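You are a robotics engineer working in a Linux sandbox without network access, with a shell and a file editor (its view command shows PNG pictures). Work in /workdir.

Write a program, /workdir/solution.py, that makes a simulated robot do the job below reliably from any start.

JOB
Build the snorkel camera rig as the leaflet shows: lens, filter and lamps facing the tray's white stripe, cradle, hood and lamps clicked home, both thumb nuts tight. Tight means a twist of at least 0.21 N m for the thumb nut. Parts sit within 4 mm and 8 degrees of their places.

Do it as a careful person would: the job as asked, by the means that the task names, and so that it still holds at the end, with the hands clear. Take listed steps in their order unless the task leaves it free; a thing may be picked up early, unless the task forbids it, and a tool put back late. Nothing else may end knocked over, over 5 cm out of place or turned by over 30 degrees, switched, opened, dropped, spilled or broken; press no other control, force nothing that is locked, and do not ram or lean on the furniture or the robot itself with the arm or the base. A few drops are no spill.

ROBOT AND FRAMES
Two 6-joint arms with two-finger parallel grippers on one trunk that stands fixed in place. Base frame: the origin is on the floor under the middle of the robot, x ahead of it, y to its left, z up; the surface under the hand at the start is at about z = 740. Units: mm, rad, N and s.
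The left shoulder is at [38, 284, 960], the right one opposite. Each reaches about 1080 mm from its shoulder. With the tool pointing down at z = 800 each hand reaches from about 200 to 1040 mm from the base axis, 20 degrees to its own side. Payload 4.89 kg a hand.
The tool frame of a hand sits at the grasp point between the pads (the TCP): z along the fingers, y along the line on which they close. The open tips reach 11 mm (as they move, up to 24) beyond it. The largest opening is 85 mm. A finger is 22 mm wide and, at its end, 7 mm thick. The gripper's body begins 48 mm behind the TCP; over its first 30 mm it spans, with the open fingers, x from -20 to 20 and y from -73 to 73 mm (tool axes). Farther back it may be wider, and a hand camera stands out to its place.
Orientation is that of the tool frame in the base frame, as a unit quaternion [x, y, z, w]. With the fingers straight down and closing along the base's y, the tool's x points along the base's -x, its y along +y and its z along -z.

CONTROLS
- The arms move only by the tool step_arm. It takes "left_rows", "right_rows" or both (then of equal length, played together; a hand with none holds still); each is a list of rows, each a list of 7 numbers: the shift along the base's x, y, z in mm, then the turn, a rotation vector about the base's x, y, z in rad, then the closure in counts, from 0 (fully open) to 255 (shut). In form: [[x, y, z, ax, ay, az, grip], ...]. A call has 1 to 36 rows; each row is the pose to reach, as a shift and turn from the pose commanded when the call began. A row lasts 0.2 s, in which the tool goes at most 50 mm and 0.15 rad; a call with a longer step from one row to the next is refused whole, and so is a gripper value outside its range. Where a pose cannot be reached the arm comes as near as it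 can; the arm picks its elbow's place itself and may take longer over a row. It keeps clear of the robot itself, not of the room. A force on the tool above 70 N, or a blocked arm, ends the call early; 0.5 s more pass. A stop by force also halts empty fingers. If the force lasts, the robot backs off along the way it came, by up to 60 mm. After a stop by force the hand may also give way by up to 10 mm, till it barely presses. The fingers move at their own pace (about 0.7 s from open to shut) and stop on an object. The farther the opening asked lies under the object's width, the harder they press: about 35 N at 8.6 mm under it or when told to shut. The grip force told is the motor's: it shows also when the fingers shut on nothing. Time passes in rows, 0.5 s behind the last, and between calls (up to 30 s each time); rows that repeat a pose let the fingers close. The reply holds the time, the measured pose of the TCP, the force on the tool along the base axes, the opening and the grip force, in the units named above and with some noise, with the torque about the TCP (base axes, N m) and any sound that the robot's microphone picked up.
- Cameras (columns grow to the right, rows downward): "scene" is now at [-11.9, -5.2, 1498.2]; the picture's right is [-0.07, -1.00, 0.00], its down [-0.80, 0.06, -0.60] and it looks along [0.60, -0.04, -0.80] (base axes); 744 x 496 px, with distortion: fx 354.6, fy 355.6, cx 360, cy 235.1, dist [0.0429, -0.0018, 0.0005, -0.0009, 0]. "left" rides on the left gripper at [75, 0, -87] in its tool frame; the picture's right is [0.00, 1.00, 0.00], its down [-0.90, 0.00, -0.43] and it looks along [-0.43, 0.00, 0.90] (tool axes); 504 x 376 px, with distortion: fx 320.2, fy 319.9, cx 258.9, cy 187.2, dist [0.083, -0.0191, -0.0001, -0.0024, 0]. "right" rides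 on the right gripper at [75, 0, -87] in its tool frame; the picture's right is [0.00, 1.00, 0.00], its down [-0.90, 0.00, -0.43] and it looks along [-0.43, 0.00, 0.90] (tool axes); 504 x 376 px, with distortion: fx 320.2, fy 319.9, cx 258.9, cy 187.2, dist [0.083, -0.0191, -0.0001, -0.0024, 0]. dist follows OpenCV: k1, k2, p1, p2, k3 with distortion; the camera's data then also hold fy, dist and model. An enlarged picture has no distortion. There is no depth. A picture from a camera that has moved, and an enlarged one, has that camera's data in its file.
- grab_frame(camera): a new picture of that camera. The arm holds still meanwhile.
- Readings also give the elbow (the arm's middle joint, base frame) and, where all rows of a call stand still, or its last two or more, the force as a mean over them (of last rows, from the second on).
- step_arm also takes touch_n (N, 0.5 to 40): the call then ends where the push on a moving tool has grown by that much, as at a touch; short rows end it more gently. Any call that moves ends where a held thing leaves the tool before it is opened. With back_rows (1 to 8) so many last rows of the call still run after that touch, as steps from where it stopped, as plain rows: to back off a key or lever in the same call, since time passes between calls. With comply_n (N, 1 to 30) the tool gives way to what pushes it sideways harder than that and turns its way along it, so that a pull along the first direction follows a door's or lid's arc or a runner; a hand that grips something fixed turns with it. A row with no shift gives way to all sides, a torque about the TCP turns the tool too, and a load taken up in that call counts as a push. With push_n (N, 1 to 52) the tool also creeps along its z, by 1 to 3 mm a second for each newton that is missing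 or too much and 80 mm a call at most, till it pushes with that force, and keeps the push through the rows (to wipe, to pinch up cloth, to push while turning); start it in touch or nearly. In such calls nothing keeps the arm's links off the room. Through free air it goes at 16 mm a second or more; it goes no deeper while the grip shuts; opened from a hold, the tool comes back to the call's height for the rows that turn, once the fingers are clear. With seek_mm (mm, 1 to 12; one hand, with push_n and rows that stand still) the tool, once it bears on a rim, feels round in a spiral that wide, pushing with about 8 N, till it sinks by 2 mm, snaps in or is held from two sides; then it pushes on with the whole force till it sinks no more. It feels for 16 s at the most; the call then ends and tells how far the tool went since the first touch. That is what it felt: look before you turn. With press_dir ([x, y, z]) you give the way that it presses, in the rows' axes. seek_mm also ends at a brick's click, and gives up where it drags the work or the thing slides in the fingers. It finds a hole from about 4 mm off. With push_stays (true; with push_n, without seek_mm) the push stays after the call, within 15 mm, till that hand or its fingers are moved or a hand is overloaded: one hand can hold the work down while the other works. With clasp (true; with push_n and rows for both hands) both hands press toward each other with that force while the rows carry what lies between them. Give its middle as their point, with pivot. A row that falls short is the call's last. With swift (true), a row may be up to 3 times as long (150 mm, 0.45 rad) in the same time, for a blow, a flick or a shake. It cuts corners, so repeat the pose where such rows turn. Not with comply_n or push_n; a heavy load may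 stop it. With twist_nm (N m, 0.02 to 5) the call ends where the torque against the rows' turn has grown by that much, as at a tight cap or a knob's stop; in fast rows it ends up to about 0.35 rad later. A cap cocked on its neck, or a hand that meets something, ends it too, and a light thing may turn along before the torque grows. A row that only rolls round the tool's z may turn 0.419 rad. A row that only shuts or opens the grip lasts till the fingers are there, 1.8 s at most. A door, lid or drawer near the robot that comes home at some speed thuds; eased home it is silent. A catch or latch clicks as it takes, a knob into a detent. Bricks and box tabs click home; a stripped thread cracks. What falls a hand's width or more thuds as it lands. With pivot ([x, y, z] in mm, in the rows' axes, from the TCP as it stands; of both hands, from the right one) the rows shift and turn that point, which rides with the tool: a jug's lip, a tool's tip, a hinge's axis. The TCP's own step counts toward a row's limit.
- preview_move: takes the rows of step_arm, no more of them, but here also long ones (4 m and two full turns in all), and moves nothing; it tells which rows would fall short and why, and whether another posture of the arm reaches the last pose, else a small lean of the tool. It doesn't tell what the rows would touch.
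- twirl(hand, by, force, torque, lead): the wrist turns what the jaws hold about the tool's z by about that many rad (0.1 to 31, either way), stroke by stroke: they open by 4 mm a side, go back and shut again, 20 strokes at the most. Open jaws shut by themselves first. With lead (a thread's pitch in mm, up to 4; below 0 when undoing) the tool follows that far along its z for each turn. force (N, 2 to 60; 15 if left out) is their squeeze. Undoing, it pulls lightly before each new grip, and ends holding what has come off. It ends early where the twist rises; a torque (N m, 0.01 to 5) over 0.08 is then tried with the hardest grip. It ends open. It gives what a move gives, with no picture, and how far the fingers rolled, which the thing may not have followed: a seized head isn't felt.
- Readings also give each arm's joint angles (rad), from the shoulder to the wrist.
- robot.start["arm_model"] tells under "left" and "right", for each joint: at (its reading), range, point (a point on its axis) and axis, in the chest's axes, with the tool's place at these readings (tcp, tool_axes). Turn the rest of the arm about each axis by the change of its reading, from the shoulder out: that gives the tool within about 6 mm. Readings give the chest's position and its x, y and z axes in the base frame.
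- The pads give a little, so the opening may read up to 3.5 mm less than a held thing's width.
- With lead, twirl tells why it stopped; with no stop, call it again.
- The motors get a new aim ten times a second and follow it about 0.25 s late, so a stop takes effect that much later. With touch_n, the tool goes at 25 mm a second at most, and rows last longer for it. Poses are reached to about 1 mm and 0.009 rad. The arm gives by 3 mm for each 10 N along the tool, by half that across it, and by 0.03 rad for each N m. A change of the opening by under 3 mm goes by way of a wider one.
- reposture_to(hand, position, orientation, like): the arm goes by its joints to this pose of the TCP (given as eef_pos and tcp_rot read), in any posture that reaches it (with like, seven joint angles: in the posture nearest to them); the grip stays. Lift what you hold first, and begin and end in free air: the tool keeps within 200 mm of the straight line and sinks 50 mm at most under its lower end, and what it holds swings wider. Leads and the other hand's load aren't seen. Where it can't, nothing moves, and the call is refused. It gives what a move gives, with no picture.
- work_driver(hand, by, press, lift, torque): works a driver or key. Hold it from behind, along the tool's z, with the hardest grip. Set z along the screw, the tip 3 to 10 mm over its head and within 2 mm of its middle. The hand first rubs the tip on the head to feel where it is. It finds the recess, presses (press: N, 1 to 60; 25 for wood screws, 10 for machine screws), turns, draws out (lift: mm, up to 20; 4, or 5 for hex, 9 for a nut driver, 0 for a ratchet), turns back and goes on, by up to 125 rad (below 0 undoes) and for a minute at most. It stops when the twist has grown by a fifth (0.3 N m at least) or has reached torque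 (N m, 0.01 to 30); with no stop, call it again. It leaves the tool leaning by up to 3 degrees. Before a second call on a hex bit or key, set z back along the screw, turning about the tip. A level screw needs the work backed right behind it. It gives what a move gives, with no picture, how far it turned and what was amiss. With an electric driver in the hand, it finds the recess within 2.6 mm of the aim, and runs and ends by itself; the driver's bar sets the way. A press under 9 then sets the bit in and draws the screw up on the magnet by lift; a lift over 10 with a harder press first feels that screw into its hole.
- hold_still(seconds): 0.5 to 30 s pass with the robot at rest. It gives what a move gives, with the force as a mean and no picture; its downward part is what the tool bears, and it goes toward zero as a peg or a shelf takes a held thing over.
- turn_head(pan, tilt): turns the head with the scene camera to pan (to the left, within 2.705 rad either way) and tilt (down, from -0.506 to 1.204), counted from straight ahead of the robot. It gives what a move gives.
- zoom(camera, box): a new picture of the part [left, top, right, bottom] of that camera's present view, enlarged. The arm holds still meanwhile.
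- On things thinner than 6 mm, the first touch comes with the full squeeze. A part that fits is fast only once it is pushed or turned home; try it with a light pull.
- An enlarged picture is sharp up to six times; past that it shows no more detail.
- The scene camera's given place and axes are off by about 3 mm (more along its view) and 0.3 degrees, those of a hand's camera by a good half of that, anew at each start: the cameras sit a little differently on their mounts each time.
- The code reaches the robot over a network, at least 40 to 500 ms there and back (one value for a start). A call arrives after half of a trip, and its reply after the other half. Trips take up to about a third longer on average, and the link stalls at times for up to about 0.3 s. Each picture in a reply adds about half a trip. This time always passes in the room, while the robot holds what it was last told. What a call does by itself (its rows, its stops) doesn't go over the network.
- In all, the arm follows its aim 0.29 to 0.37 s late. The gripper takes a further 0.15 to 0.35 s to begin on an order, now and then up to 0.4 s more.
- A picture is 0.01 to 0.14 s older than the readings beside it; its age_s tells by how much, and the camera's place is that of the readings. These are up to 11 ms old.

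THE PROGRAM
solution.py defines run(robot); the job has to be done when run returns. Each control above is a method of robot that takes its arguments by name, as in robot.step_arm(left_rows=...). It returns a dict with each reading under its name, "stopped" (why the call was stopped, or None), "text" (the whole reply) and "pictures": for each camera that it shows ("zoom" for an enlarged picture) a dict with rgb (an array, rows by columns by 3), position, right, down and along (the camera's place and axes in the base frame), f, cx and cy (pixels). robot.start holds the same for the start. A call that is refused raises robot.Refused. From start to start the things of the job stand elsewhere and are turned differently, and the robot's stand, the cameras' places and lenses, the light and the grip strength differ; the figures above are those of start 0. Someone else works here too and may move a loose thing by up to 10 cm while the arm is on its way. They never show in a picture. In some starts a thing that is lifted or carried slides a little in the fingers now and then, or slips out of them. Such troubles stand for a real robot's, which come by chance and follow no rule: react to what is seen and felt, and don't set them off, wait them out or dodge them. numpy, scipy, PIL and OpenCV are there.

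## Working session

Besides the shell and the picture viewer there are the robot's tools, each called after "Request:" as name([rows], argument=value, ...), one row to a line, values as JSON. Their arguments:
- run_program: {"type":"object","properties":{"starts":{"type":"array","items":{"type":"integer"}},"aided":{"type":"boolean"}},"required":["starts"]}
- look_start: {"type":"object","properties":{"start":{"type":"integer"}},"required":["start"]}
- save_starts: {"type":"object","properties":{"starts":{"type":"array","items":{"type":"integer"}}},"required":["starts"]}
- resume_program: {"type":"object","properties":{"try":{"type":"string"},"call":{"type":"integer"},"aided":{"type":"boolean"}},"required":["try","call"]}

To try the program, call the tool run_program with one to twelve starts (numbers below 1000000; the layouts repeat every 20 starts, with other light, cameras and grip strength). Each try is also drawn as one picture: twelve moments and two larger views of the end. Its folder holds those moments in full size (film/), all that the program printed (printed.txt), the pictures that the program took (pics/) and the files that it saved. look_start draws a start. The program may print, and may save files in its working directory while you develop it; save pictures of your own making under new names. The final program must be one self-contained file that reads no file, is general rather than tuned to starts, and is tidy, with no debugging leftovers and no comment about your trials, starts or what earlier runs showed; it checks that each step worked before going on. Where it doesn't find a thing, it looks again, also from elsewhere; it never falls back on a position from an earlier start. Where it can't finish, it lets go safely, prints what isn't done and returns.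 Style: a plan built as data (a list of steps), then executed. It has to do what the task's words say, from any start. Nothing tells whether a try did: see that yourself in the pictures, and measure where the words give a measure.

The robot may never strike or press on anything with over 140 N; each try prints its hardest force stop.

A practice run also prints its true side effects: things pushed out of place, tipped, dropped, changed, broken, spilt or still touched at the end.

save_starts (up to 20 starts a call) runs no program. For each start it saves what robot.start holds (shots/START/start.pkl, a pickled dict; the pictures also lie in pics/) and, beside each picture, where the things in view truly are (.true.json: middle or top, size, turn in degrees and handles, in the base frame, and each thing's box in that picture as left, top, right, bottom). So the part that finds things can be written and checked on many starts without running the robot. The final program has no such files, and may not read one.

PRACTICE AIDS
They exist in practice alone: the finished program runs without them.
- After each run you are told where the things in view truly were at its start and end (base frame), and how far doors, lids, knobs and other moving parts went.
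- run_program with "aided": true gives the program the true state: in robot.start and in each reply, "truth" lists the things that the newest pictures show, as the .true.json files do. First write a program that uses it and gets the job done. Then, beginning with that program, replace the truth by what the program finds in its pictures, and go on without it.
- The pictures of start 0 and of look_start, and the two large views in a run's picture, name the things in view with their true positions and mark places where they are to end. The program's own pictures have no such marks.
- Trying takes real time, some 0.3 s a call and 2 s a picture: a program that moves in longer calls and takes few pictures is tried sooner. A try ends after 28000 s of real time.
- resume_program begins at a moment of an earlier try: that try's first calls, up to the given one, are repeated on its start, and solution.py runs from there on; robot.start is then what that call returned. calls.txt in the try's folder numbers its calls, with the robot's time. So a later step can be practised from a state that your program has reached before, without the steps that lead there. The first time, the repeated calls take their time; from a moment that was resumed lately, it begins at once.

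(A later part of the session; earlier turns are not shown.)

```bash
cd /workdir && cat src/75_build.py src/80_plan.py && cat dev/bar_t3.py dev/bar_t2.py
```

```text
# ----------------------------------------------------------------------------
# Building
# ----------------------------------------------------------------------------

OVER_RIM = 28.0     # how far over its first rim a part is brought before it is lined up
BY_RELAY = 25.0     # the effort that is counted for setting a part down on the way
TIGHT = 0.3         # N m


@dataclass(frozen=True)
class Step:
    kind: str
    seats: tuple    # in the tray's frame; every part faces the same way as the tray
    rims: tuple     # heights at which the part may catch on its way down
    finish: str     # "rest", "slide", "click" or "screw"
    holder: str = ""        # the mounted part that has the seat, if it has play on the tray
    descent: str = "lower"  # or "thread"

    def rise(self, seat):
        return self.rims[0] - seat[2] + OVER_RIM


class Builder(Handler):
    """Carries out the steps of a plan."""

    # The ways to finish: each tells whether the held part, lowered towards this pose, is home.

    def rest(self, hand, place):
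        if 2 < hand.held.place[2, 3] - place[2, 3] < 7:
            hand.press(8)
        return abs(hand.held.place[2, 3] - place[2, 3]) < 3.2

    def slide(self, hand, place):
        """A part that is well down its post goes the rest of the way by itself."""
        return self.rest(hand, place) or hand.held.place[2, 3] < place[2, 3] + 20

    def click(self, hand, place):
        """Even after a click the part is pressed, so that the hand does not pull at it as it opens."""
        for force in (8, 14, 20):
            if hand.held.place[2, 3] < place[2, 3] + 17:
                hand.press(force)
            if self.link.snapped:
                return True
        return self.rest(hand, place) and hand.tug()

    def screw(self, hand, place):
        nut = hand.held
        if nut.place[2, 3] > place[2, 3] + 12:
            return False
        if nut.place[2, 3] < place[2, 3] + 3.5 and not hand.tug():
            nut.put(nut.shape.turned(nut.place, np.pi * X), hand)
            raise Trouble("the nut slides over the thread this way up")
        hand.press(4)
        on_axis = shifted(place, (nut.place[2, 3] - place[2, 3]) * Z) @ hand.grasp.tool
        self.let_go(hand, nut.place, self.world.tray)
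        hand.centre(on_axis, 0.4)
        for _ in range(7):
            stopped = self.link.call("twirl", hand=hand.side, by=22, force=15, torque=TIGHT, lead=1.0)["stopped"]
            hand.opening = max(hand.width, hand.grasp.parting)
            if stopped and "torque" in stopped:
                return True
        raise Stuck("a nut does not get tight")

    def restore_clicks(self, hand):
        """Presses on the part that has just been let go, while a click is undone."""
        for force in (8, 14, 20, 20):
            if self.link.undone:
                print("a click has popped open")
                hand.grip(0)
                hand.press(force)
                hand.grip(hand.grasp.parting)

    def finish(self, hand, step, place, local):
        """Brings the held part home, lets go and sees that it is seated; False if it is still in the hand."""
        part, tray = hand.held, self.world.tray
        if not getattr(self, step.finish)(hand, place):
            self.lift(hand)
            return False
        if hand.held:
            self.let_go(hand, part.place, tray)
        part.local = local
        self.restore_clicks(hand)
        hand.rise(30)
        if not self.sight.is_seated(hand, part):
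            part.put(part.place)
            part.upset = True
            part.question()
            raise Trouble(f"the {part.kind} doesn't show at its seat")
        if self.link.undone:
            raise Stuck("a click has popped open and has not taken again")
        self.attempts.clear()
        self.world.caution = 1.0
        return True

    def seat(self, hand, step, seat):
        """Carries the held part to its seat and mounts it there."""
        tray = self.world.tray
        holder = next((thing for thing in self.world.carried_by(tray) if thing.kind == step.holder), None)
        for _ in range(3):
            place, shown = self.bring(hand, [tray.place @ pose(seat)], step.rise(seat))
            if not shown:
                raise Trouble(f"the {step.kind} doesn't show in the {hand.side} hand")
            local, seen = inverse(tray.place) @ place, self.sight.aim(hand, holder)
            if seen is not None:
                getattr(self, step.descent)(hand, seen @ local, step.rims)
                if self.finish(hand, step, seen @ local, local):
                    return
            self.sight.measure_tray(hand)
        raise Trouble(f"the {step.kind} does not go onto its seat")

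    def seatings(self, part, step, seat):
        return self.reaches(part, self.world.tray.place @ pose(seat), step.rise(seat), True)

    def free_seats(self, step):
        taken = [part.local[:3, 3] for part in self.world.carried_by(self.world.tray) if part.kind == step.kind]
        return [seat for seat in step.seats if all(norm(seat - place) > 20 for place in taken)]

    def resume(self, part, step):
        """Takes hold of a part that lies on its seat, or nearly, and mounts it; tells whether it lay so."""
        local = inverse(self.world.tray.place) @ part.place
        turns = SAME.get(part.kind, (0, np.pi) if part.kind in SLOTS else (0,))
        for seat in self.free_seats(step):
            off = apply(local, part.shape.middle) - part.shape.middle - seat
            if norm(off[:2]) < 4 and off[2] < 12 and local[2, 2] > 0.98 and abs(wrap(heading(local) + turns)).min() < 0.14:
                choice = least(self.seatings(part, step, seat).values())
                if choice.hand:
                    self.link.snapped = False
                    self.pick(part, replace(choice, place=shifted(choice.place, max(off[2], 0) * Z)))
                    if not self.finish(choice.hand, step, choice.place, inverse(self.world.tray.place) @ choice.place):
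                        self.seat(choice.hand, step, seat)
                    return True
        return False

    def choose(self, step):
        """Which part goes to which seat next, with the ways to pick it up and those to seat it."""
        parts, seats = self.world.loose(step.kind), self.free_seats(step)
        picks = {part: self.reaches(part, part.place) for part in parts}
        seatings = {seat: self.seatings(parts[0], step, seat) for seat in seats}
        efforts = {(part, seat): direct(picks[part], seatings[seat]).effort for part in parts for seat in seats}
        pairs = min((list(zip(order, seats)) for order in itertools.permutations(parts)),
                    key=lambda pairs: sum(min(efforts[pair], BY_RELAY) for pair in pairs))
        part, seat = min(pairs, key=efforts.get)
        return part, seat, picks[part], seatings[seat]

    def work_free(self, part):
        """Moves a part that has no way to its seat as it lies; tells whether it could."""
        return not part.carrier and (self.salvage(part) or (self.world.caution <= 0 and self.shove(part)))

    def advance(self, step):
        """Mounts one part of this step or brings one nearer to that; tells whether there was a way."""
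        for part in self.world.loose(step.kind):
            if part.leads or part.place is None:
                self.sight.find_part(part, [self.world.tray.place @ pose(seat) for seat in self.free_seats(step)])
            if part.upset:
                return self.resume(part, step) or self.work_free(part)
            if part.kind not in SAME and not part.carrier and not part.studied:
                self.sight.study(part)
        part, seat, picks, seatings = self.choose(step)
        choice = direct(picks, seatings)
        if choice.effort > BY_RELAY:
            return self.relay(part, picks, seatings) if picks else self.work_free(part)
        self.pick(part, choice)
        self.seat(choice.hand, step, seat)
        return True

    def prepare(self):
        self.sight.calibrate(self.sight.survey())

    def free(self, hand):
        if hand.held:
            self.put_away(hand)
        hand.rise()

    def recover(self):
        """Gets the hands empty and clear, and finds everything anew."""
        for hand in self.hands:
            self.free(hand)
        self.sight.survey()
        self.sight.measure_tray(self.sight.nearer_hand(self.world.tray.place))

    def do(self, step):
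        troubles = 0
        for _ in range(24):
            if not self.free_seats(step) or troubles > 5 or self.world.caution < -1:
                break
            try:
                for part in self.world.loose(step.kind) if troubles > 1 else []:
                    part.question()
                if troubles:
                    self.recover()
                if not self.advance(step):
                    self.world.caution -= 1
                troubles = 0
            except Trouble as trouble:
                print(f"{step.kind}: {trouble}")
                troubles += 1
        if self.free_seats(step):
            raise Stuck(f"found no way to mount the {step.kind}")

    def withdraw(self):
        for hand in self.hands:
            with suppress(Trouble):
                self.free(hand)
            with suppress(Trouble):
                hand.park()
# ----------------------------------------------------------------------------
# The plan, in the leaflet's order
# ----------------------------------------------------------------------------

def on_posts(kind, height, finish="slide"):
    return Step(kind, tuple((x, 0, height) for x in both(POST_X)), tuple(rim for rim in POST_RIMS if rim > height), finish)


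POST_RIMS = (POST_TOP, 136.0)   # the post's end, and the shoulder under its thread
PLAN = [
    Step("cradle", ((0, 0, DECK),), (18.6,), "click"),
    Step("camera", ((-6.5, 0, 24),), (38,), "rest"),
    Step("insert", ((32.3, 0, 24),), (38,), "rest"),
    Step("hood", ((0, 0, 24),), (66, 38), "click"),
    Step("filter", ((RAIL_X, -26.4, 29),), (72.7, 66), "rest", holder="hood"),
    on_posts("weight", DECK),
    on_posts("grip", 26),
    Step("bar", ((0, 0, 98),), POST_RIMS, "slide", descent="thread"),
    on_posts("float", 108),
    on_posts("nut", 136, "screw"),
    on_posts("lamp", 155, "click"),
]


def run(robot):
    builder, left = Builder(robot), list(PLAN)
    try:
        builder.prepare()
        while left:
            builder.do(left[0])
            print("done:", left.pop(0).kind)
    except Exception as trouble:
        print(f"stopped: {trouble}. Not done: {', '.join(step.kind for step in left)}")
    finally:
        builder.withdraw()
# experiment: ways of threading the bar, each from a fresh hold
def _variant(B, hand, place, rims, v):
    bar = hand.held; L = B.world.level
    def tool(near, far, k=0, r=0, sw=0):
        a = k * 2 * np.pi / 14
        return (shifted(place, (L + near - place[2, 3]) * Z) @ pose((POST_X + r * np.cos(a), r * np.sin(a), 0), (0, (far - near) / 236, sw * np.sin(k * np.pi / 3) / 0.87))
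                @ inverse(bar.local @ pose(POST_X * X)))
    def lever(): return hand.feel()[1] @ place[:3, 1]
    h = bar.place[2, 3] - L
    hand.go(tool(h, h)); base = lever(); T = []
    for rim in rims:
        hand.go(tool(rim + 4, rim + 4), 4)
        n = 72 if rim < 150 else 36
        if v in (0, 1):
            r, sw = (1.1, 0.016) if v == 0 else (1.7, 0.012)
            hand.follow([tool(z, z, k + 1, r * min(1, (n - 1 - k) / 4), sw) for k, z in enumerate(np.linspace(rim + 2, rim - 4.5, n))])
        else:
            hand.follow([tool(rim + 3, z, k + 1, 1.1, 0.016) for k, z in enumerate(np.linspace(rim + 2, rim - 5, n // 2))])
            T.append(lever() - base)
            hand.follow([tool(z, rim - 5, k + 1, 1.3 * min(1, (n // 2 - 1 - k) / 4), 0.008) for k, z in enumerate(np.linspace(rim + 2, rim - 4, n // 2))])
        T.append(lever() - base)
        t = hand.move(tool(rim - 9, rim - 9), 1.5, touch_n=5)
        T.append(lever() - base)
        if rim > 150 and abs(T[-1]) > 0.25: _say('=== T', _r(T, 2)); return
    _say('=== T', _r(T, 2))
    B.lower(hand, shifted(place, (bar.place - place)[:3, 3] * (1, 1, 0)), [])
def run(robot):
    B = Builder(robot); B.prepare(); rng = np.random.default_rng(int(robot.start['left_eef_pos'][0] * 10) + _SEED)
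    seat = B.seat; count = [0]
    def seat2(hand, step, st):
        tray = B.world.tray
        while step.kind == 'bar' and count[0] < 30:
            k = count[0]; count[0] += 1
            place, shown = B.bring(hand, [tray.place @ pose(st)], step.rise(st))
            local, seen = inverse(tray.place) @ place, B.sight.aim(hand, None)
            if seen is not None:
                err = rng.uniform(-1, 1, 3) * (0.7, 0.7, 1.5)
                _say('=== attempt', k, _r(err, 2))
                _variant(B, hand, seen @ local @ pose((err[0], (err[1] + err[2]) / 2, 0), (err[1] - err[2]) / 236 * Z), step.rims, k % 3)
                z = (inverse(tray.place) @ hand.held.place)[2, 3]; bar = hand.held
                _say('=== ended %.1f' % z)
                if z < 104:
                    B.let_go(hand, seen @ local); hand.grip(0); bar.put(shifted(hand.place @ inverse(hand.grasp.tool), 0 * Z), hand)
                    off = inverse(hand.place) @ seen @ local @ hand.grasp.tool
                    bar.put(hand.place @ pose(off[:3, 3] * (1, 0, 1), turn_between(np.eye(4), off) * Y) @ inverse(hand.grasp.tool), hand)
                B.lift(hand)
                if z >= 104: raise Trouble('again')
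            B.sight.measure_tray(hand)
        seat(hand, step, st)
    B.seat = seat2
    for step in PLAN[:8] + 4 * [PLAN[7]]:
        try: B.attempts.clear(); B.do(step); _say('=== done', step.kind)
        except Stuck as e:
            _say('=== stuck'); B.world.caution = 1
            with suppress(Trouble): B.recover()
    B.withdraw()
# experiment: the real plan with rings let slip on the posts, then the bar threaded over and over
def run(robot):
    B = Builder(robot); B.prepare(); rng = np.random.default_rng(int(robot.start['left_eef_pos'][0] * 10) + _SEED)
    todo = {k: rng.choice([150, 143, 100]) for k in _CASES}
    lower = B.lower
    def lower2(hand, place, rims):
        kind = hand.held.kind
        if kind in todo and rims:
            h = todo.pop(kind)
            lower(hand, shifted(place, (B.world.level + h + 4 - place[2, 3]) * Z), [r for r in rims if r > h])
            _say('=== drop', kind, h)
            hand.grip(min(hand.width + 14, 85)); hand.stay(3); hand.grip(0)
            return lower(hand, place, [r for r in rims if r < h])
        lower(hand, place, rims)
    B.lower = lower2
    seat = B.seat; count = [0]
    def seat2(hand, step, st):
        tray = B.world.tray
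        while step.kind == 'bar' and count[0] < 8:
            k = count[0]; count[0] += 1
            place, shown = B.bring(hand, [tray.place @ pose(st)], step.rise(st))
            local, seen = inverse(tray.place) @ place, B.sight.aim(hand, None)
            if seen is not None:
                err = rng.uniform(-1, 1, 3) * (0.8, 0.8, 2) * (k % 2)
                _say('=== attempt', k, _r(err, 2))
                B.thread(hand, seen @ local @ pose((err[0], (err[1] + err[2]) / 2, 0), (err[1] - err[2]) / 236 * Z), step.rims)
                _say('=== ended %.1f' % (inverse(tray.place) @ hand.held.place)[2, 3])
                B.lift(hand)
            B.sight.measure_tray(hand)
        seat(hand, step, st)
    B.seat = seat2
    try:
        for step in PLAN[:8]: B.do(step); _say('=== done', step.kind)
    except Exception as e: _say(_tb.format_exc()); _print('FAILED', repr(e))
    B.withdraw()
```

```bash
cd /workdir && cat src/50_hand.py && cat dev/mkdrop.py dev/extra.py dev/bars2.py dev/att.sh
```

```text
# ----------------------------------------------------------------------------
# The hands
# ----------------------------------------------------------------------------

class Link:
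    """The robot, with its newest readings."""

    def __init__(self, robot):
        self.robot, self.readings = robot, dict(robot.start)
        self.snapped = False    # whether the part in work was heard to click home
        self.undone = 0         # how many clicks were heard to pop open and not to take again

    def call(self, control, **arguments):
        try:
            reply = getattr(self.robot, control)(**arguments)
        except self.robot.Refused as refusal:
            raise Trouble(f"{control} was refused: {refusal}") from refusal
        self.readings.update(reply)
        for sound in re.findall("snap|pop", str(reply.get("heard", ""))):
            self.snapped = sound == "snap"
            self.undone = max(self.undone - 1, 0) if self.snapped else self.undone + 1
        return reply

    def zoom(self, camera, low, high):
        """An enlarged picture of what the camera sees between these slopes (right and down over along)."""
        lens = self.robot.start["pictures"][camera]
        box = (np.array([low, high]) * lens["f"] + (lens["cx"], lens["cy"])).clip(0, lens["rgb"].shape[1::-1])
        return self.call("zoom", camera=camera, box=[round(edge) for edge in box.flat])["pictures"]["zoom"]


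class Hand:
    def __init__(self, link, world, side):
        self.link, self.world, self.side = link, world, side
        self.opening = 85.0         # as last asked
        self.grasp = None
        self.mount = np.eye(4)      # the camera's true pose in the frame of its told one
        self.offset = np.zeros(3)   # from this arm's idea of the base frame to the one that both share
        self.biases = []            # of the TCP's readings, against the camera's told places
        self.slack = np.zeros(3)    # from the TCP to its commanded place: the joints move in small jumps
        self.stops = 0              # how many readings that is the mean of

    @property
    def reading(self):
        readings = self.link.readings
        return pose(readings[self.side + "_eef_pos"], Rotation.from_quat(readings[self.side + "_tcp_rot"]).as_rotvec())

    @property
    def place(self):
        return shifted(self.reading, self.offset + (np.mean(self.biases[-8:], 0) if self.biases else 0))

    @property
    def width(self):
        return self.link.readings[self.side + "_gripper_width"]

    @property
    def held(self):
        return next(iter(self.world.carried_by(self)), None)

    @property
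    def bulk(self):
        """The opening and the load, as a Space takes them."""
        return (self.width, (self.held.shape, self.held.local)) if self.held else (max(self.width, self.opening), None)

    @property
    def space(self):
        return Space(self.side, self.world, self.held)

    def follow(self, poses, **options):
        """Takes the tool through these poses; tells whether something stopped it."""
        closure = int(np.clip(round(255 * (1 - self.opening / 85)), 0, 255))
        while poses:
            here = shifted(self.place, self.slack)
            count = 36 if all(norm(turn_between(here, T)) < 2.8 for T in poses[:36]) else 18
            now, poses = poses[:count], poses[count:]
            rows = [[*map(float, T[:3, 3] - here[:3, 3]), *map(float, turn_between(here, T)), closure] for T in now]
            stopped = self.link.call("step_arm", **{self.side + "_rows": rows}, **options)["stopped"]
            miss = (now[-1] - self.place)[:3, 3] * (1, 1, 0)
            steady = norm(rows[-1][:3]) < 60 and norm(miss) < 2.5 and "seek_mm" not in options
            self.stops = min(self.stops + 1, 4) if steady else 0
            self.slack = miss * (1 - 1 / max(self.stops, 1))
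            self.check_hold()
            if stopped:
                return "left the tool" not in stopped
        return False

    def check_hold(self):
        part = self.held
        if part and self.width < 0.6 * self.grasp.width:
            part.put(shifted(part.place, (self.world.level - part.place[2, 3]) * Z))
            part.lose()
            self.grip(self.grasp.parting)   # the fingers may have shut on a post
            raise Trouble(f"the {part.kind} is no longer in the {self.side} hand")

    def move(self, goal, step=45.0, rest=0, **options):
        return self.follow(glide(self.side, self.place, goal, step) + [goal] * rest, **options)

    def go(self, goal, step=45.0):
        """A straight move through free air."""
        for _ in range(2):
            if self.move(goal, step, rest=1):
                break
            if norm(self.place[:3, 3] - goal[:3, 3]) < 6 and norm(turn_between(self.place, goal)) < 0.05:
                return
        raise Trouble(f"the {self.side} hand did not get to its goal")

    def travel(self, goal):
        for corner in self.space.route(self.place, goal, *self.bulk):
            self.go(corner)

    def centre(self, goal, tolerance):
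        """Repeats a small move until the TCP stands that near to the goal's vertical."""
        for _ in range(8):
            self.stops, self.slack = 0, np.zeros(3)
            self.follow([goal])
            if norm((self.place - goal)[:2, 3]) < tolerance:
                return

    def stay(self, rows=1, **options):
        return self.follow([shifted(self.place, self.slack)] * rows, **options)

    def grip(self, opening):
        self.opening = opening
        self.stay()

    def feel(self):
        """The force and the torque on the tool at rest."""
        self.stay(3)
        return [np.array(self.link.readings[f"{self.side}_ft_{name}"]) for name in ("force", "torque")]

    def press(self, force, **options):
        """Pushes straight down; with seek_mm it feels round for the way in."""
        self.stay(3 if options else 10, push_n=force, press_dir=[0, 0, -1], **options)

    def tug(self, by=9.0):
        """Pulls the held part up by this much; tells whether it proved fast, and then eases off again."""
        start, checks = self.place, 0
        for _ in range(8):
            height = self.place[2, 3]
            checked = self.move(shifted(start, by * Z), min(by / 9, 2), touch_n=6)
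            checks = checks + 1 if checked and self.place[2, 3] < height + 3 else 0
            if self.feel()[0][2] < -5.5 - WEIGHTS.get(self.held.kind, 0) or checks > 1:
                self.move(start, 2)
                return True
            if self.place[2, 3] > start[2, 3] + by - 3:
                break
        return False

    def straighten(self):
        """Raises the low side of a held part that is a little askew, so that it can't lock on a post."""
        part = self.held
        flat = squared(part.kind, part.place)
        if 0.03 < norm(turn_between(flat, part.place)) < 0.3:
            flat = shifted(flat, (part.shape.top(part.place) - part.shape.top(flat)) * Z)
            self.follow(glide(self.side, self.place, flat @ inverse(part.local), 2, 0.02), touch_n=12)

    def headway(self, least=0.0):
        """How far the hand has to rise before it may travel."""
        space, goal = self.space, shifted(self.place, least * Z)
        while ((space.height(goal, *self.bulk) < CRUISE or space.room(goal, *self.bulk) < CLEAR)
               and Posture(self.side, shifted(goal, 10 * Z)).spare > 0):
            goal = shifted(goal, 10 * Z)
        return goal[2, 3] - self.place[2, 3]

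    def rise(self, least=0.0):
        by = self.headway(least)
        if by > 0:
            self.go(shifted(self.place, by * Z), 25)

    def park(self):
        goal = tool_pose((400, 600 * SIDES[self.side], 1080), 0)
        if not np.allclose(self.place, goal, atol=np.array([0.1, 0.1, 0.1, 20])):
            self.travel(goal)

    def look(self, points=None):
        """A view from the hand's camera: all of it, or the part round these points."""
        low, high = np.array([-1.0, -1.0]), np.array([1.0, 1.0])
        if points is not None:
            local = apply(inverse(self.place @ LENS_MOUNT), points)
            slopes = (local[:, :2] / local[:, 2:].clip(1)).clip((-0.75, -0.57), (0.75, 0.57))
            half = max(*(np.ptp(slopes, axis=0) / 2 + 0.08) / (4, 3), 0.07) * np.array([4, 3])
            low, high = (slopes.min(0) + slopes.max(0)) / 2 + [-half, half]
        view = View(self.link.zoom(self.side, low, high), self.mount)
        self.biases.append((view.told @ inverse(LENS_MOUNT) - self.reading)[:3, 3])
        view.camera = shifted(view.camera, self.offset)
        view.fixtures = [(jaws(round(self.width)), self.place)]
        return view
import sys,pickle; sys.path.insert(0,'/workdir/dev'); import build
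K={}
for s in range(20):
    d=pickle.load(open(f'/workdir/shots/{s}/start.pkl','rb')); K[s]=[*d['left_eef_pos'],*d['right_eef_pos']]
t=sys.argv[3] if len(sys.argv)>3 else 'drop_t'
open('/workdir/solution.py','w').write(build.source()+'\n\n'+open('/workdir/dev/extra.py').read()+'\n_KEYS=%r\n_CASES=%s\n_SEED=%s\n'%(K,sys.argv[1],sys.argv[2])+open('/workdir/dev/%s.py'%t).read())
import resource as _res, sys as _sys, pickle as _pickle, time as _time, traceback as _tb
_log = open('log.txt', 'w'); _B = []; _n = [0]; _print = print
def _say(*a): _print(*a, file=_log, flush=True)
def print(*a): _say('###', *a, *([_tb.format_exc()] if str(a[0]).startswith('stopped') else [])); _print(*a) if not str(a[0]).startswith('done') else None
def _r(v, n=1): return np.round(np.asarray(v, float), n).tolist()
_call = Link.call
def _call2(self, control, **k):
    r = _call(self, control, **k); _n[0] += 1
    if control in ('step_arm', 'twirl', 'hold_still'):
        s = k.get('hand') or ('left' if 'left_rows' in k else 'right'); h = [x for x in _B[0].hands if x.side == s][0]
        o = {a: b for a, b in k.items() if not a.endswith('rows') and a not in ('press_dir', 'hand')}
        ex = {a: b for a, b in r.items() if a in ('heard', 'fingers rolled', 'strokes') or 'first touch' in a}
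        t = _B[0].world.tray.place; part = ''
        known = ('clock', 'left', 'right', 'chest', 'head ', 'heard', 'stopped', 'the left tool went', 'the right tool went'); odd = [l for l in r['text'].split('\n') if l and not l.startswith(known)]
        if odd: _say('   ??', odd)
        if h.held and t is not None: part = '%s@%s' % (h.held.kind, _r((inverse(t) @ h.held.place)[:3, 3], 2))
        _say('  %d %.0fs %s n%d' % (_n[0], r['clock'], s[0], len(k.get(s + '_rows', []))), _r(r[s + '_eef_pos']), 'F', _r(r[s + '_ft_force'], 0), *(['Ty %.2f' % (r[s + '_ft_torque'] @ h.held.place[:3, 1])] if h.held and h.held.kind == 'bar' else []), 'w', r[s + '_gripper_width'], part, o or '', 'TOUCH' if 'as much as was asked' in (r['stopped'] or '') else (r['stopped'] or '')[:200], ex or '')
    return r
Link.call = _call2
_look = Hand.look; _why = ['']
def _look2(self, points=None):
    v = _look(self, points); W = self.world
    st = [(t.kind, t.place, getattr(t.carrier, 'kind', getattr(t.carrier, 'side', None))) for t in W.things]
    _pickle.dump(dict(why=_why[0], side=self.side, rgb=v.rgb.astype(np.uint8), f=v.f, centre=v.centre, told=v.told, mount=self.mount, offset=self.offset, tool=self.place, width=self.width, things=st, level=W.level, outline=W.outline, truth=self.link.readings.get('truth')), open('v%04d.pkl' % _n[0], 'wb'))
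    _say('  %d look %s bias' % (_n[0], _why[0]), _r(self.biases[-1])); return v
Hand.look = _look2
_settle = settle; _quiet = [0]
def settle(view, shape, T, sigma, spreads, about=None):
    P, f = _settle(view, shape, T, sigma, spreads, about)
    if not _quiet[0]:
        A = T if about is None else about
        _say('     settle', [k for k, s in SHAPES.items() if s is shape], 'd', _r(A[:3, :3].T @ (P - T)[:3, 3], 2), _r(A[:3, :3].T @ turn_between(T, P), 3), 'share %.2f' % f, 's', sigma[0])
    return P, f
def _true(kind):
    return [(_r(t['centre'], 0), t.get('yaw'), t.get('tilt')) for t in (_B[0].link.readings.get('truth') or []) if kind in str(t.get('name', ''))]
def _wrap(cls, name, quiet=0):
    f = getattr(cls, name)
    def g(self, *a, **k):
        d = [getattr(x, 'kind', getattr(x, 'side', '')) for x in a if isinstance(x, (Thing, Hand, Step))]
        _why[0] = name; _quiet[0] += quiet
        if cls is not Colours: _say('>', name, *d, '[%dMB cpu %.0f]' % (_res.getrusage(0).ru_maxrss/1024, _time.process_time()), *['%s tilt %.0f effort %.1f w %.1f' % (x.hand.side, np.degrees(np.arcsin((x.place @ x.grasp.tool)[2, 0])), x.effort, x.grasp.width) for x in a if isinstance(x, Choice)])
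        try: r = f(self, *a, **k)
        finally: _quiet[0] -= quiet
        if name == 'survey': _say('   ', [(t.kind, None if t.place is None else _r([*t.place[:3, 3], np.degrees(heading(t.place))], 0)) for t in self.world.things])
        if name == 'calibrate': _say('   ', [_r(h.offset, 2) + _r(h.mount[:3, 3], 2) + _r(turn_between(np.eye(4), h.mount), 4) for h in self.hands], _r(self.world.tray.place[:3, 3], 2))
        if name == 'inspect': _say('    round', _r(a[1], 0), r, *([] if not r else [_r(apply(a[0].place, a[0].shape.middle)), 'up', _r(a[0].place[2, :3], 2), 'x', _r(a[0].place[:3, 0], 2), 'UPSET' if a[0].upset else 'home']), _true(a[0].kind))
        if name in ('salvage', 'shove', 'resume', 'relay', 'tug'): _say('    ', name, r)
        if name == 'locate': _say('    at', _r([*a[1].place[:3, 3], np.degrees(heading(a[1].place))]))
        return r
    setattr(cls, name, g)
for _m in 'survey find_standing find_part locate study calibrate measure_tray aim is_seated measure_hold confirm'.split(): _wrap(Sight, _m)
_wrap(Sight, 'inspect', 1)
for _m in 'pick relay set_down seat recover withdraw salvage shove resume put_away lift'.split(): _wrap(Builder, _m)
_wrap(Colours, 'judge', 1)
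_wrap(Hand, 'tug'); _wrap(Hand, 'straighten')
_init = Builder.__init__
def _init2(self, robot): _init(self, robot); _B.append(self)
Builder.__init__ = _init2
_run = run
def run(robot):
    t = _time.time()
    try: _run(robot)
    except BaseException: _say(_tb.format_exc()); raise
    finally: _say('real %.0f s' % (_time.time() - t))
import re,glob,sys
for f in sorted(glob.glob('runs/%s*/log.txt'%sys.argv[1])):
    out=f.split('/')[1][9:]+':'; T=''
    for l in open(f):
        if l.startswith('=== attempt'): v=int(l.split()[2])%3; T=''
        elif l.startswith('=== T'): T=eval(l[6:])
        elif l.startswith('=== ended'):
            z=float(l.split()[2]); out+=' %s%.0f'%('ABC'[v],z)+(str([int(100*t) for t in T]).replace(' ','') if z>104 or max(map(abs,T),default=0)>0.16 else '')
        elif l.startswith('### bar') and 'again' not in l: out+=' CAUGHT' if 'caught' in l else ' #'+l[9:40].strip()
        elif l.startswith('> resume'): out+=' res'
    print(out)
#!/bin/bash
# att.sh RUN k : one bar attempt, short
awk "/^=== attempt $2 /{f=1} f{print} /^=== ended/{f=0}" /workdir/runs/$1/log.txt | sed -E 's/^  [0-9]+ [0-9]+s [lr] //; s/ \[[^]]*\] F/ F/; s/ w [0-9.]+ bar@/ /; s/\{.touch_n.: ([0-9]+)\}/t\1/; s/\{.push_n.*/SEEK/' | /workdir/dev/f.sh 80 | tr '\n' '|'; echo
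```

```bash
cd /workdir && cat src/60_sight.py && grep -n "bar" src/20_parts.py src/41_grasps.py src/40_world.py
```

```text
# ----------------------------------------------------------------------------
# Looking
# ----------------------------------------------------------------------------

LEVEL_MOVE = np.array([1, 1, 0, 0, 0, 0.02])
SLIDE = frame((0, 0, 0), Z, X, Y)   # the pads' plane, as the xy-plane of a frame in the tool
MOUNT_DOUBT = [2, 2, 2, 0.004, 0.004, 0.004]
POSTURE_DOUBT = [0.3, 0.3, 0.3, 0.0015, 0.0015, 0.0015]    # how far an arm stands off its readings


class Sight:
    def __init__(self, link, world, hands):
        self.link, self.world, self.hands = link, world, hands
        self.scene_mount = np.eye(4)
        self.table_colour = {}

    def colours(self, camera, view, others, wholly=True):
        """The view's colours, less the pixels of the robot and of these other things."""
        view.blockers = [(thing.shape, thing.place) for thing in others]
        uv = grid(*[np.linspace(0, n - 1, 40) for n in view.size])
        points = view.at_height(uv, self.world.level)
        bare = (self.world.inland(points) > 10) & ~view.blocked(points)
        if bare.sum() > 150 or camera not in self.table_colour:
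            self.table_colour[camera] = np.median(np.log(sample(view.rgb, uv[bare] if bare.any() else uv) + 12), 0)
        colours = Colours(view, self.table_colour[camera])
        for shape, T in view.fixtures + view.blockers:
            colours.cover(shape, T, wholly)
        return colours

    def over_table(self, view):
        """A mask of the pixels that have the table behind them."""
        pixels = grid(*[np.arange(n) for n in view.size])
        return (self.world.inland(view.at_height(pixels, self.world.level)) > -25).reshape(view.size).T

    def search(self, colours, thing, shape):
        """Where a thing stands, anywhere on the table in this view; None if it doesn't show."""
        if thing is self.world.leaflet:
            foot = colours.foot_of_print(self.world.level)
            facing = pose(foot, -np.pi / 2 * Z) @ pose(-shape.low[1] * Y)
            return best(colours.judge(shape, [trace(colours.view, shape, facing, 70, 0.5)]))
        turn = 0 if thing.kind in ROUND else np.pi
        judged = []
        for spot in colours.spots(shape, self.world.level + shape.middle[2], 4 if turn else 8):
            T = pose((*spot[:2], self.world.level))
            if self.world.inland(T[None, :3, 3])[0] > -10:
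                judged += colours.judge(shape, colours.guesses(shape, T, max(12, 0.6 * shape.radius), turn))
        return best(judged)

    def survey(self):
        """Finds all that stands on the table with the scene camera; gives its view."""
        world = self.world
        for hand in self.hands:
            hand.park()
        self.link.call("turn_head", pan=0.0, tilt=0.92)
        quarters = itertools.product([(-0.8, 0.02), (-0.02, 0.8)], [(-0.55, 0.0), (-0.04, 0.51)])
        view = View(stitch([self.link.zoom("scene", *zip(*quarter)) for quarter in quarters]), self.scene_mount)
        colours = self.colours("scene", view, [])
        for hand in self.hands:
            posture = Posture(hand.side, hand.place)
            colours.open[view.shadow(posture.shoulder + posture.limbs)] = 0
        rim = colours.rim_of_table()
        world.outline = ConvexHull(view.at_height(rim, world.level)[:, :2]).equations
        table = cv2.fillConvexPoly(np.zeros_like(colours.open), rim, 1)

        shapes = {thing: world.whole(thing) for thing in world.carried_by(None)}
        before = {thing: thing.place for thing in shapes}
        for stayed in (True, False, False):
            for thing, shape in list(shapes.items()):
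                if not stayed:
                    thing.put(self.search(colours, thing, shape))
                    thing.studied = thing.upset = False
                elif thing.place is not None and not thing.upset:
                    thing.put(best(colours.judge(shape, [thing.place])))
                if thing.place is not None:
                    colours.cover(shape, thing.place)
                    view.blockers.append((shapes.pop(thing), thing.place))
                    if thing.leads or thing.upset:
                        thing.question()
                if thing is world.leaflet and (thing.place is not None or not stayed):
                    colours.open &= table
        for thing, shape in shapes.items():
            thing.leads = (*colours.spots(shape, world.level + 15, 3), *thing.leads)
            thing.put(before[thing])
            thing.question()
        for thing in (world.leaflet, world.tray, world.stand):
            if thing in shapes:
                self.find_standing(thing)
        return view

    def sweep(self, thing):
        """Gives the colours of views of the hands' cameras, all over the table."""
        targets = grid(np.arange(340, 1100, 230.0), np.arange(-690, 700, 230.0), [self.world.level])
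        targets = targets[self.world.inland(targets) > -80]
        for target in sorted(targets, key=lambda target: (target[1] > 0, target[0], abs(target[1]))):
            hand = self.nearer_hand(pose(target))
            if self.face(hand, target, 460, Posture(hand.side, tool_pose(target, 0)).swing, -0.1):
                yield self.colours(hand.side, hand.look(), self.world.known(thing, *self.world.carried_by(thing)))

    def find_standing(self, thing):
        """Looks all over the table for the leaflet, the tray or the stand."""
        places = (self.search(colours, thing, self.world.whole(thing)) for colours in self.sweep(thing))
        thing.put(next((place for place in places if place is not None), thing.place))
        thing.leads = ()
        if thing.place is None:
            raise Trouble(f"no {thing.kind} is to be seen")

    def find_part(self, part, seats):
        """Looks for a part that may lie anyhow, or have one of these poses: by its leads, then all over the table."""
        more = (spot for colours in self.sweep(part) for spot in colours.spots(part.shape, self.world.level + 15, 1))
        middles, tried = [apply(seat, part.shape.middle) for seat in seats], []
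        likely = [middle for middle in middles if any(norm((middle - lead)[:2]) < 15 for lead in part.leads)]
        for lead in itertools.chain(likely, part.leads, more):
            if self.world.inland(lead[None])[0] > -100 and all(norm(lead - other) > 50 for other in tried):
                tried.append(lead)
                if self.inspect(part, lead, seats):
                    middle = apply(part.place, part.shape.middle)
                    if norm(middle - lead) < 80 or self.inspect(part, middle, seats):
                        part.leads = ()
                        return
                    part.put(None)
        raise Trouble(f"no {part.kind} is to be seen")

    def inspect(self, part, target, seats):
        """Looks for a part round the target, from three sides; tells whether it is there."""
        world, shape, hand = self.world, part.shape, self.nearer_hand(pose(target))
        hand.opening, swing = 85.0, Posture(hand.side, tool_pose(target, 0)).swing
        seen = [self.colours(hand.side, hand.look(), world.known(part), wholly=False) for turn in (-1.7, 0, 1.7)
                if self.face(hand, target, 230 + shape.radius, swing + turn, -0.05)]
        for colours in seen:
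            colours.open &= self.over_table(colours.view)
        before = [] if part.place is None else [part.place]
        place = any_pose(seen, part.kind, world.level, before + seats, Space(hand.side, world, part).can_lie) if len(seen) > 1 else None
        if place is None:
            return False
        # Of poses that look the same, that one is taken which the part is likelier to have fallen into.
        either_way = place, shape.turned(place, np.pi * X)
        if part.kind == "insert":
            place = max(either_way, key=partial(ink, [colours.view for colours in seen]))
        if part.kind in REVERSIBLE:
            place = min(either_way, key=lambda T: norm((T - part.last)[:2, 3]) - 10 * T[:3, 2] @ part.last[:3, 2])
        if part.kind in SLOTS:
            place = min(place, shape.turned(place, np.pi * Z), key=lambda T: norm(turn_between(T, part.last)))
        part.put(place)
        part.studied, part.upset = False, place[2, 2] < 0.9999 or abs(place[2, 3] - world.level) > 0.1
        for slot in world.slots(part):
            if distance_moved(shape, slot, place) < 9:
                part.put(slot, world.stand)
                part.upset = False
        return True

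    def in_view(self, T, thing):
        """Whether the camera of a tool with this pose would see much of a thing."""
        camera, points = T @ LENS_MOUNT, apply(thing.place, thing.shape.skin[0][:100])
        local = apply(inverse(camera), points)
        seen = (abs(local[:, :2]) < local[:, 2:] * (0.75, 0.55)).all(1)
        for other in self.world.known(thing, *self.world.carried_by(thing)):
            back = inverse(other.place)
            seen &= ~other.shape.hides(apply(back, points), apply(back, camera[:3, 3]))
        return seen.mean() > 0.4

    def outlook(self, hand, thing, T):
        """The pose T if a hand's camera has the thing in view from there, else one from which it has."""
        yaw, middle = np.arctan2(*T[1::-1, 1]) - np.pi / 2, apply(thing.place, thing.shape.middle)
        others = (hand.space.vantage(middle, 230, yaw + turn, 0, *hand.bulk) for turn in (0, 1.5, -1.5, 3))
        return next((P for P in itertools.chain([T], others) if P is not None and self.in_view(P, thing)), T)

    def face(self, hand, target, distance, yaw, tilt=0.0):
        """Takes a hand's camera to where it faces the target; tells whether there is such a place."""
        goal = hand.space.vantage(target, distance, yaw, tilt, *hand.bulk)
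        if goal is not None:
            with suppress(NoWay):
                self.make_way(hand)
                hand.travel(goal)
                return True
        return False

    def make_way(self, hand):
        for other in self.hands:
            if other is not hand:
                other.park()

    def locate(self, hand, thing, turn=0.2):
        """Finds a thing on the table in a new view of the hand's camera; gives that view."""
        view, shape = hand.look(), self.world.whole(thing)
        colours = self.colours(hand.side, view, self.world.known(thing, *self.world.carried_by(thing)))
        turn = 0 if thing.kind in ROUND else turn
        place = best(colours.judge(shape, [thing.place]) + colours.judge(shape, colours.guesses(shape, thing.place, 20, turn)))
        if place is None:
            place, found = self.refit(view, thing, 4 * LEVEL_MOVE, (3, 2, 1.2, 0.7))
            if found < 0.55:
                place, thing.studied = self.search(colours, thing, shape), False
        if place is None:
            raise Trouble(f"the {thing.kind} is not where it was")
        thing.put(place)
        thing.put(self.refit(view, thing, 2 * LEVEL_MOVE, (1.6, 1.0, 0.6, 0.35))[0])
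        return view

    def locate_part(self, hand, part):
        """The same for a part, which may be in the stand or lie anyhow."""
        if part.upset:
            self.confirm(hand, part, 8)
            return
        view = self.locate(hand, part.carrier or part)
        if part.carrier:
            view.blockers = [(thing.shape, thing.place) for thing in self.world.known(part)]
            part.put(settle([view], part.shape, part.place, LEVEL_MOVE / 2, (1.2, 0.7, 0.4))[0], part.carrier)

    def confirm(self, hand, thing, tolerance=3):
        """Makes sure that a thing has stayed where it was found."""
        place, found = self.refit(hand.look(), thing, LEVEL_MOVE, (1.2, 0.7, 0.4))
        if found < 0.35 or distance_moved(thing.shape, place, thing.place) > tolerance:
            if thing.upset:
                thing.lose()
            raise Trouble(f"the {thing.kind} has moved")
        thing.put(place)

    def study(self, part):
        """Looks at a part's front or back, which tells for sure which way it faces."""
        hand = self.nearer_hand(part.place)
        swing = Posture(hand.side, tool_pose(part.place[:3, 3], 0)).swing
        yaw = swing + wrap(2 * (heading(part.place) + np.pi / 2 - swing)) / 2
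        if self.face(hand, apply(part.place, part.shape.middle), 230, yaw, -0.3):
            self.locate(hand, part, np.pi)
        part.studied = True

    def nearer_hand(self, T):
        return min(self.hands, key=lambda hand: abs(T[1, 3] - 420 * SIDES[hand.side]))

    def gauge(self, hand):
        """Finds how a hand's camera sits, from its fingers and the tray seen from all round; gives the tray's pose."""
        tray, views = self.world.tray, []
        for yaw, tilt, distance in ((-1.9, 0.1, 280), (0, -0.35, 330), (1.9, 0.1, 280)):
            swing = Posture(hand.side, tool_pose(tray.place[:3, 3], 0)).swing
            if self.face(hand, tray.place[:3, 3] + 50 * Z, distance, swing + yaw, tilt):
                views.append(self.locate(hand, tray, 0.1))
        fingers, pads = hand.look(), {side: pad(hand.width, side) for side in (-1, 1)}
        fingers.fixtures = []

        def unpack(x):
            return pose(x[:3], x[3:6]), tray.place @ pose(x[6:9], x[9] * Z)

        def sightings(x):
            mount, place = unpack(x)
            return ([(view, tray.shape, inverse(view.told @ mount @ pose(*error)) @ place)
                     for view, error in zip(views, x[11:].reshape(-1, 2, 3))]
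                    + 3 * [(fingers, pads[side], inverse(LENS_MOUNT @ mount) @ pose(side * x[10] * Y)) for side in pads])

        x, found = fit(sightings, MOUNT_DOUBT + [3, 3, 2, 0.02, 0.15] + POSTURE_DOUBT * len(views), (3.5, 2.5, 1.6, 1, 0.6, 0.4, 0.3))
        if found < 0.35:
            raise Trouble(f"the views of the {hand.side} camera don't agree")
        hand.mount, place = unpack(x)
        return place

    def calibrate(self, scene):
        """Brings the three cameras and both arms into one frame."""
        world, tray = self.world, self.world.tray
        first, places = tray.place, [self.gauge(hand) for hand in self.hands]
        place = np.mean(places, 0)
        place = pose(place[:3, 3], heading(place) * Z)
        for hand, seen in zip(self.hands, places):
            hand.offset = (place - seen)[:3, 3]
        error = (place - first)[:3, 3] * (norm((place - first)[:3, 3]) < 25 or Z)
        self.scene_mount = inverse(scene.told) @ shifted(scene.camera, error)
        for thing in world.carried_by(None):
            if thing.place is not None:
                thing.put(shifted(thing.place, error))
        tray.put(place)
        world.level, tray.doubt = place[2, 3], 0

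    def refit(self, view, thing, sigma, spreads):
        """A known thing's pose as this view shows it, and the share of its edges found."""
        view.blockers = [(other.shape, other.place) for other in self.world.known(thing) if other.kind != "hood"]
        about = pose(apply(thing.place, thing.shape.middle)) if thing.upset else None
        return settle([view], thing.shape, thing.place, sigma, spreads, about)

    def measure_tray(self, hand):
        """Finds the tray anew from above; gives the view."""
        tray = self.world.tray
        now = np.arctan2(*hand.place[1::-1, 1]) - np.pi / 2
        if not self.face(hand, tray.place[:3, 3] + 70 * Z, 310, now + wrap(2 * (heading(tray.place) + np.pi / 2 - now)) / 2):
            raise Trouble("the tray can't be looked at")
        view = hand.look()
        place, found = self.refit(view, tray, 3 * LEVEL_MOVE, (2.5, 1.6, 1.0, 0.6, 0.4))
        if found < 0.5:
            view = self.locate(hand, tray)
            place, found = self.refit(view, tray, LEVEL_MOVE, (1.0, 0.6, 0.4))
        tray.put(place)
        return view

    def aim(self, hand, holder):
        """The tray's pose as a hand sees it from over a seat, or that which the seat's holder implies; None if it has moved."""
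        view, tray = hand.look(), self.world.tray
        place, found = self.refit(view, tray, (0.6, 0.6, 0.4, 0, 0, 0.003), (1.6, 1.0, 0.6, 0.4))
        if found < 0.3:
            return None
        if holder:
            seen, found = self.refit(view, holder, (0.7, 0.7, 0, 0, 0, 0.01), (1.2, 0.8, 0.5, 0.35))
            if found > 0.4:
                return seen @ inverse(holder.local)
        return place

    def shows(self, view, part):
        place, found = self.refit(view, part, (1, 1, 1, 0, 0, 0.02), (1.6, 1.0, 0.6))
        return found > 0.3 and distance_moved(part.shape, place, part.place) < 4

    def is_seated(self, hand, part):
        """Whether a part shows at its place on the tray, from above or else from nearer by."""
        if self.shows(self.measure_tray(hand), part):
            return True
        for turn in (0, np.pi):
            yaw = heading(part.place) + np.pi / 2 + turn
            if self.face(hand, apply(part.place, part.shape.middle), 220, yaw, -0.1) and self.shows(hand.look(), part):
                return True
        return False

    def measure_hold(self, hand):
        """Finds how the held part sits between the fingers; tells whether it showed."""
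        part = hand.held
        view = hand.look(apply(part.place, part.shape.corners))
        pads = hand.place @ SLIDE
        loose, firm = (5, 5, 0.7, 0.03, 0.03, 0.15), (0.4, 0.3, 0.2, 0.005, 0.005, 0.005)
        starts = [part.place] + self.colours(hand.side, view, []).guesses(part.shape, part.place, 18, 0.6, pads)
        slipped = [settle([view], part.shape, T, loose, (1.6, 0.9, 0.5, 0.3), pads) for T in starts]
        stayed = settle([view], part.shape, part.place, firm, (0.9, 0.5, 0.3), pads)
        place, found = max([stayed] + slipped, key=lambda option: option[1] - min(0.03 * distance_moved(part.shape, option[0], part.place), 0.12))
        if found > 0.3:
            part.put(place, hand)
        return found > 0.3
src/20_parts.py:50:    "bar": Shape(
src/20_parts.py:63:WEIGHTS = {"bar": 1.5}  # N, where it counts beside a light pull
src/20_parts.py:65:REVERSIBLE = (*ROUND, "bar")    # these look the same either way up
src/20_parts.py:68:SAME = {"bar": (0, np.pi), **dict.fromkeys(ROUND, ALL_ROUND)}   # the turns about z that leave a part as it was
src/41_grasps.py:50:    "bar": pinch(28, 1.5, (180,), (0, 12, -12), (50, 0)) + pinch(28, 1.5, (180,), (0, 12, -12), (75, 0), cost=1)
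src/41_grasps.py:64:    aims = np.outer((0, -40, 40, -75, 75), X) if kind == "bar" else np.outer((0, -0.5, 0.5), shape.half * Z)
src/41_grasps.py:78:            uphill = aim @ axes[2, :3] if kind == "bar" else 0     # a bar that is askew on a post locks at its low end
src/40_world.py:50:        self.things = [self.leaflet, self.tray, Thing("bar"), self.stand, *map(Thing, loose),
```

```bash
cd /workdir && python dev/bars2.py 039; grep -h "=== T" runs/039*/log.txt | head -50; cat dev/ed.py; cat dev/bars.py
```

```text
111: A98 B99 C100 A99 B99 C156[39,25,40] A98 B98 C97 A98 B98 C100[-7,2,-2,23,-11,-31] A97 CAUGHT res
113: A136[11,-1,4,14] B97 C101 A98 B102 #the bar is no longer in the lef res
116: A116[0,4,1,8] B98 C156[-5,19,26] A99 CAUGHT res
204: A99 B100 C100 A99 B99 C99 A99 B99 C99 A99 B99 CAUGHT res
=== T [-0.08, -0.06, -0.03, 0.04]
=== T [0.01, 0.03, -0.03, 0.01]
=== T [0.03, -0.03, -0.01, 0.01, 0.03, 0.03]
=== T [0.01, -0.03, -0.02, -0.03]
=== T [-0.0, -0.02, 0.02, 0.0]
=== T [0.39, 0.25, 0.4]
=== T [0.06, 0.08, -0.05, -0.03]
=== T [-0.01, -0.01, -0.06, -0.02]
=== T [-0.04, 0.07, -0.01, 0.01, 0.01, -0.04]
=== T [0.07, 0.03, 0.01, 0.05]
=== T [0.0, 0.04, -0.05, 0.01]
=== T [-0.07, 0.02, -0.02, 0.23, -0.11, -0.31]
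=== T [-0.0, -0.02, -0.04, -0.03]
=== T [0.11, -0.01, 0.04, 0.14]
=== T [-0.02, 0.05, -0.02, -0.01]
=== T [0.02, 0.03, -0.0, -0.0, -0.1, -0.1]
=== T [-0.06, -0.04, 0.04, -0.03]
=== T [0.09, 0.04, -0.04, 0.07]
=== T [-0.0, 0.04, 0.01, 0.08]
=== T [0.01, 0.09, 0.06, 0.01]
=== T [-0.05, 0.19, 0.26]
=== T [0.0, -0.01, 0.07, 0.1]
=== T [-0.0, 0.02, 0.01, 0.03]
=== T [0.03, 0.03, 0.07, 0.05]
=== T [0.0, -0.02, -0.01, 0.01, 0.03, 0.09]
=== T [0.02, -0.09, -0.0, 0.03]
=== T [0.01, -0.01, 0.02, 0.03]
=== T [-0.04, 0.0, -0.02, -0.02, -0.1, -0.01]
=== T [0.03, 0.05, 0.02, -0.01]
=== T [0.02, 0.01, 0.01, 0.04]
=== T [0.06, 0.03, 0.05, 0.01, 0.04, 0.16]
=== T [-0.03, -0.05, 0.04, -0.04]
=== T [0.07, 0.06, 0.07, 0.13]
def edit(p,*pairs):
    s=open(p).read()
    for a,b in pairs:
        if isinstance(a,tuple):
            i=s.index(a[0]); j=s.index(a[1],i) if a[1] else len(s); s=s[:i]+b+s[j:]
        else:
            assert s.count(a)==1,(p,a,s.count(a)); s=s.replace(a,b)
    open(p,'w').write(s)
import re,glob,sys
for f in sorted(glob.glob('runs/%s*/log.txt'%sys.argv[1])):
    out=f.split('/')[1][9:]+': '; on=False
    for l in open(f):
        if l.startswith('=== attempt'): out+=' ['; on=True
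        elif l.startswith('=== ended'): out+='%.0f]'%float(l.split()[2]); on=False
        elif l.startswith('### bar'): out+=' CAUGHT' if 'caught' in l else ' #'+l[9:30]
        elif on and ' n24 ' in l and 'touch' not in l: out+='W' if float(re.search(r'bar@\[.*?, .*?, (.*?)\]',l)[1])>150 else 'w'
        elif on and 'seek_mm' in l: out+='s'
    print(out)
```

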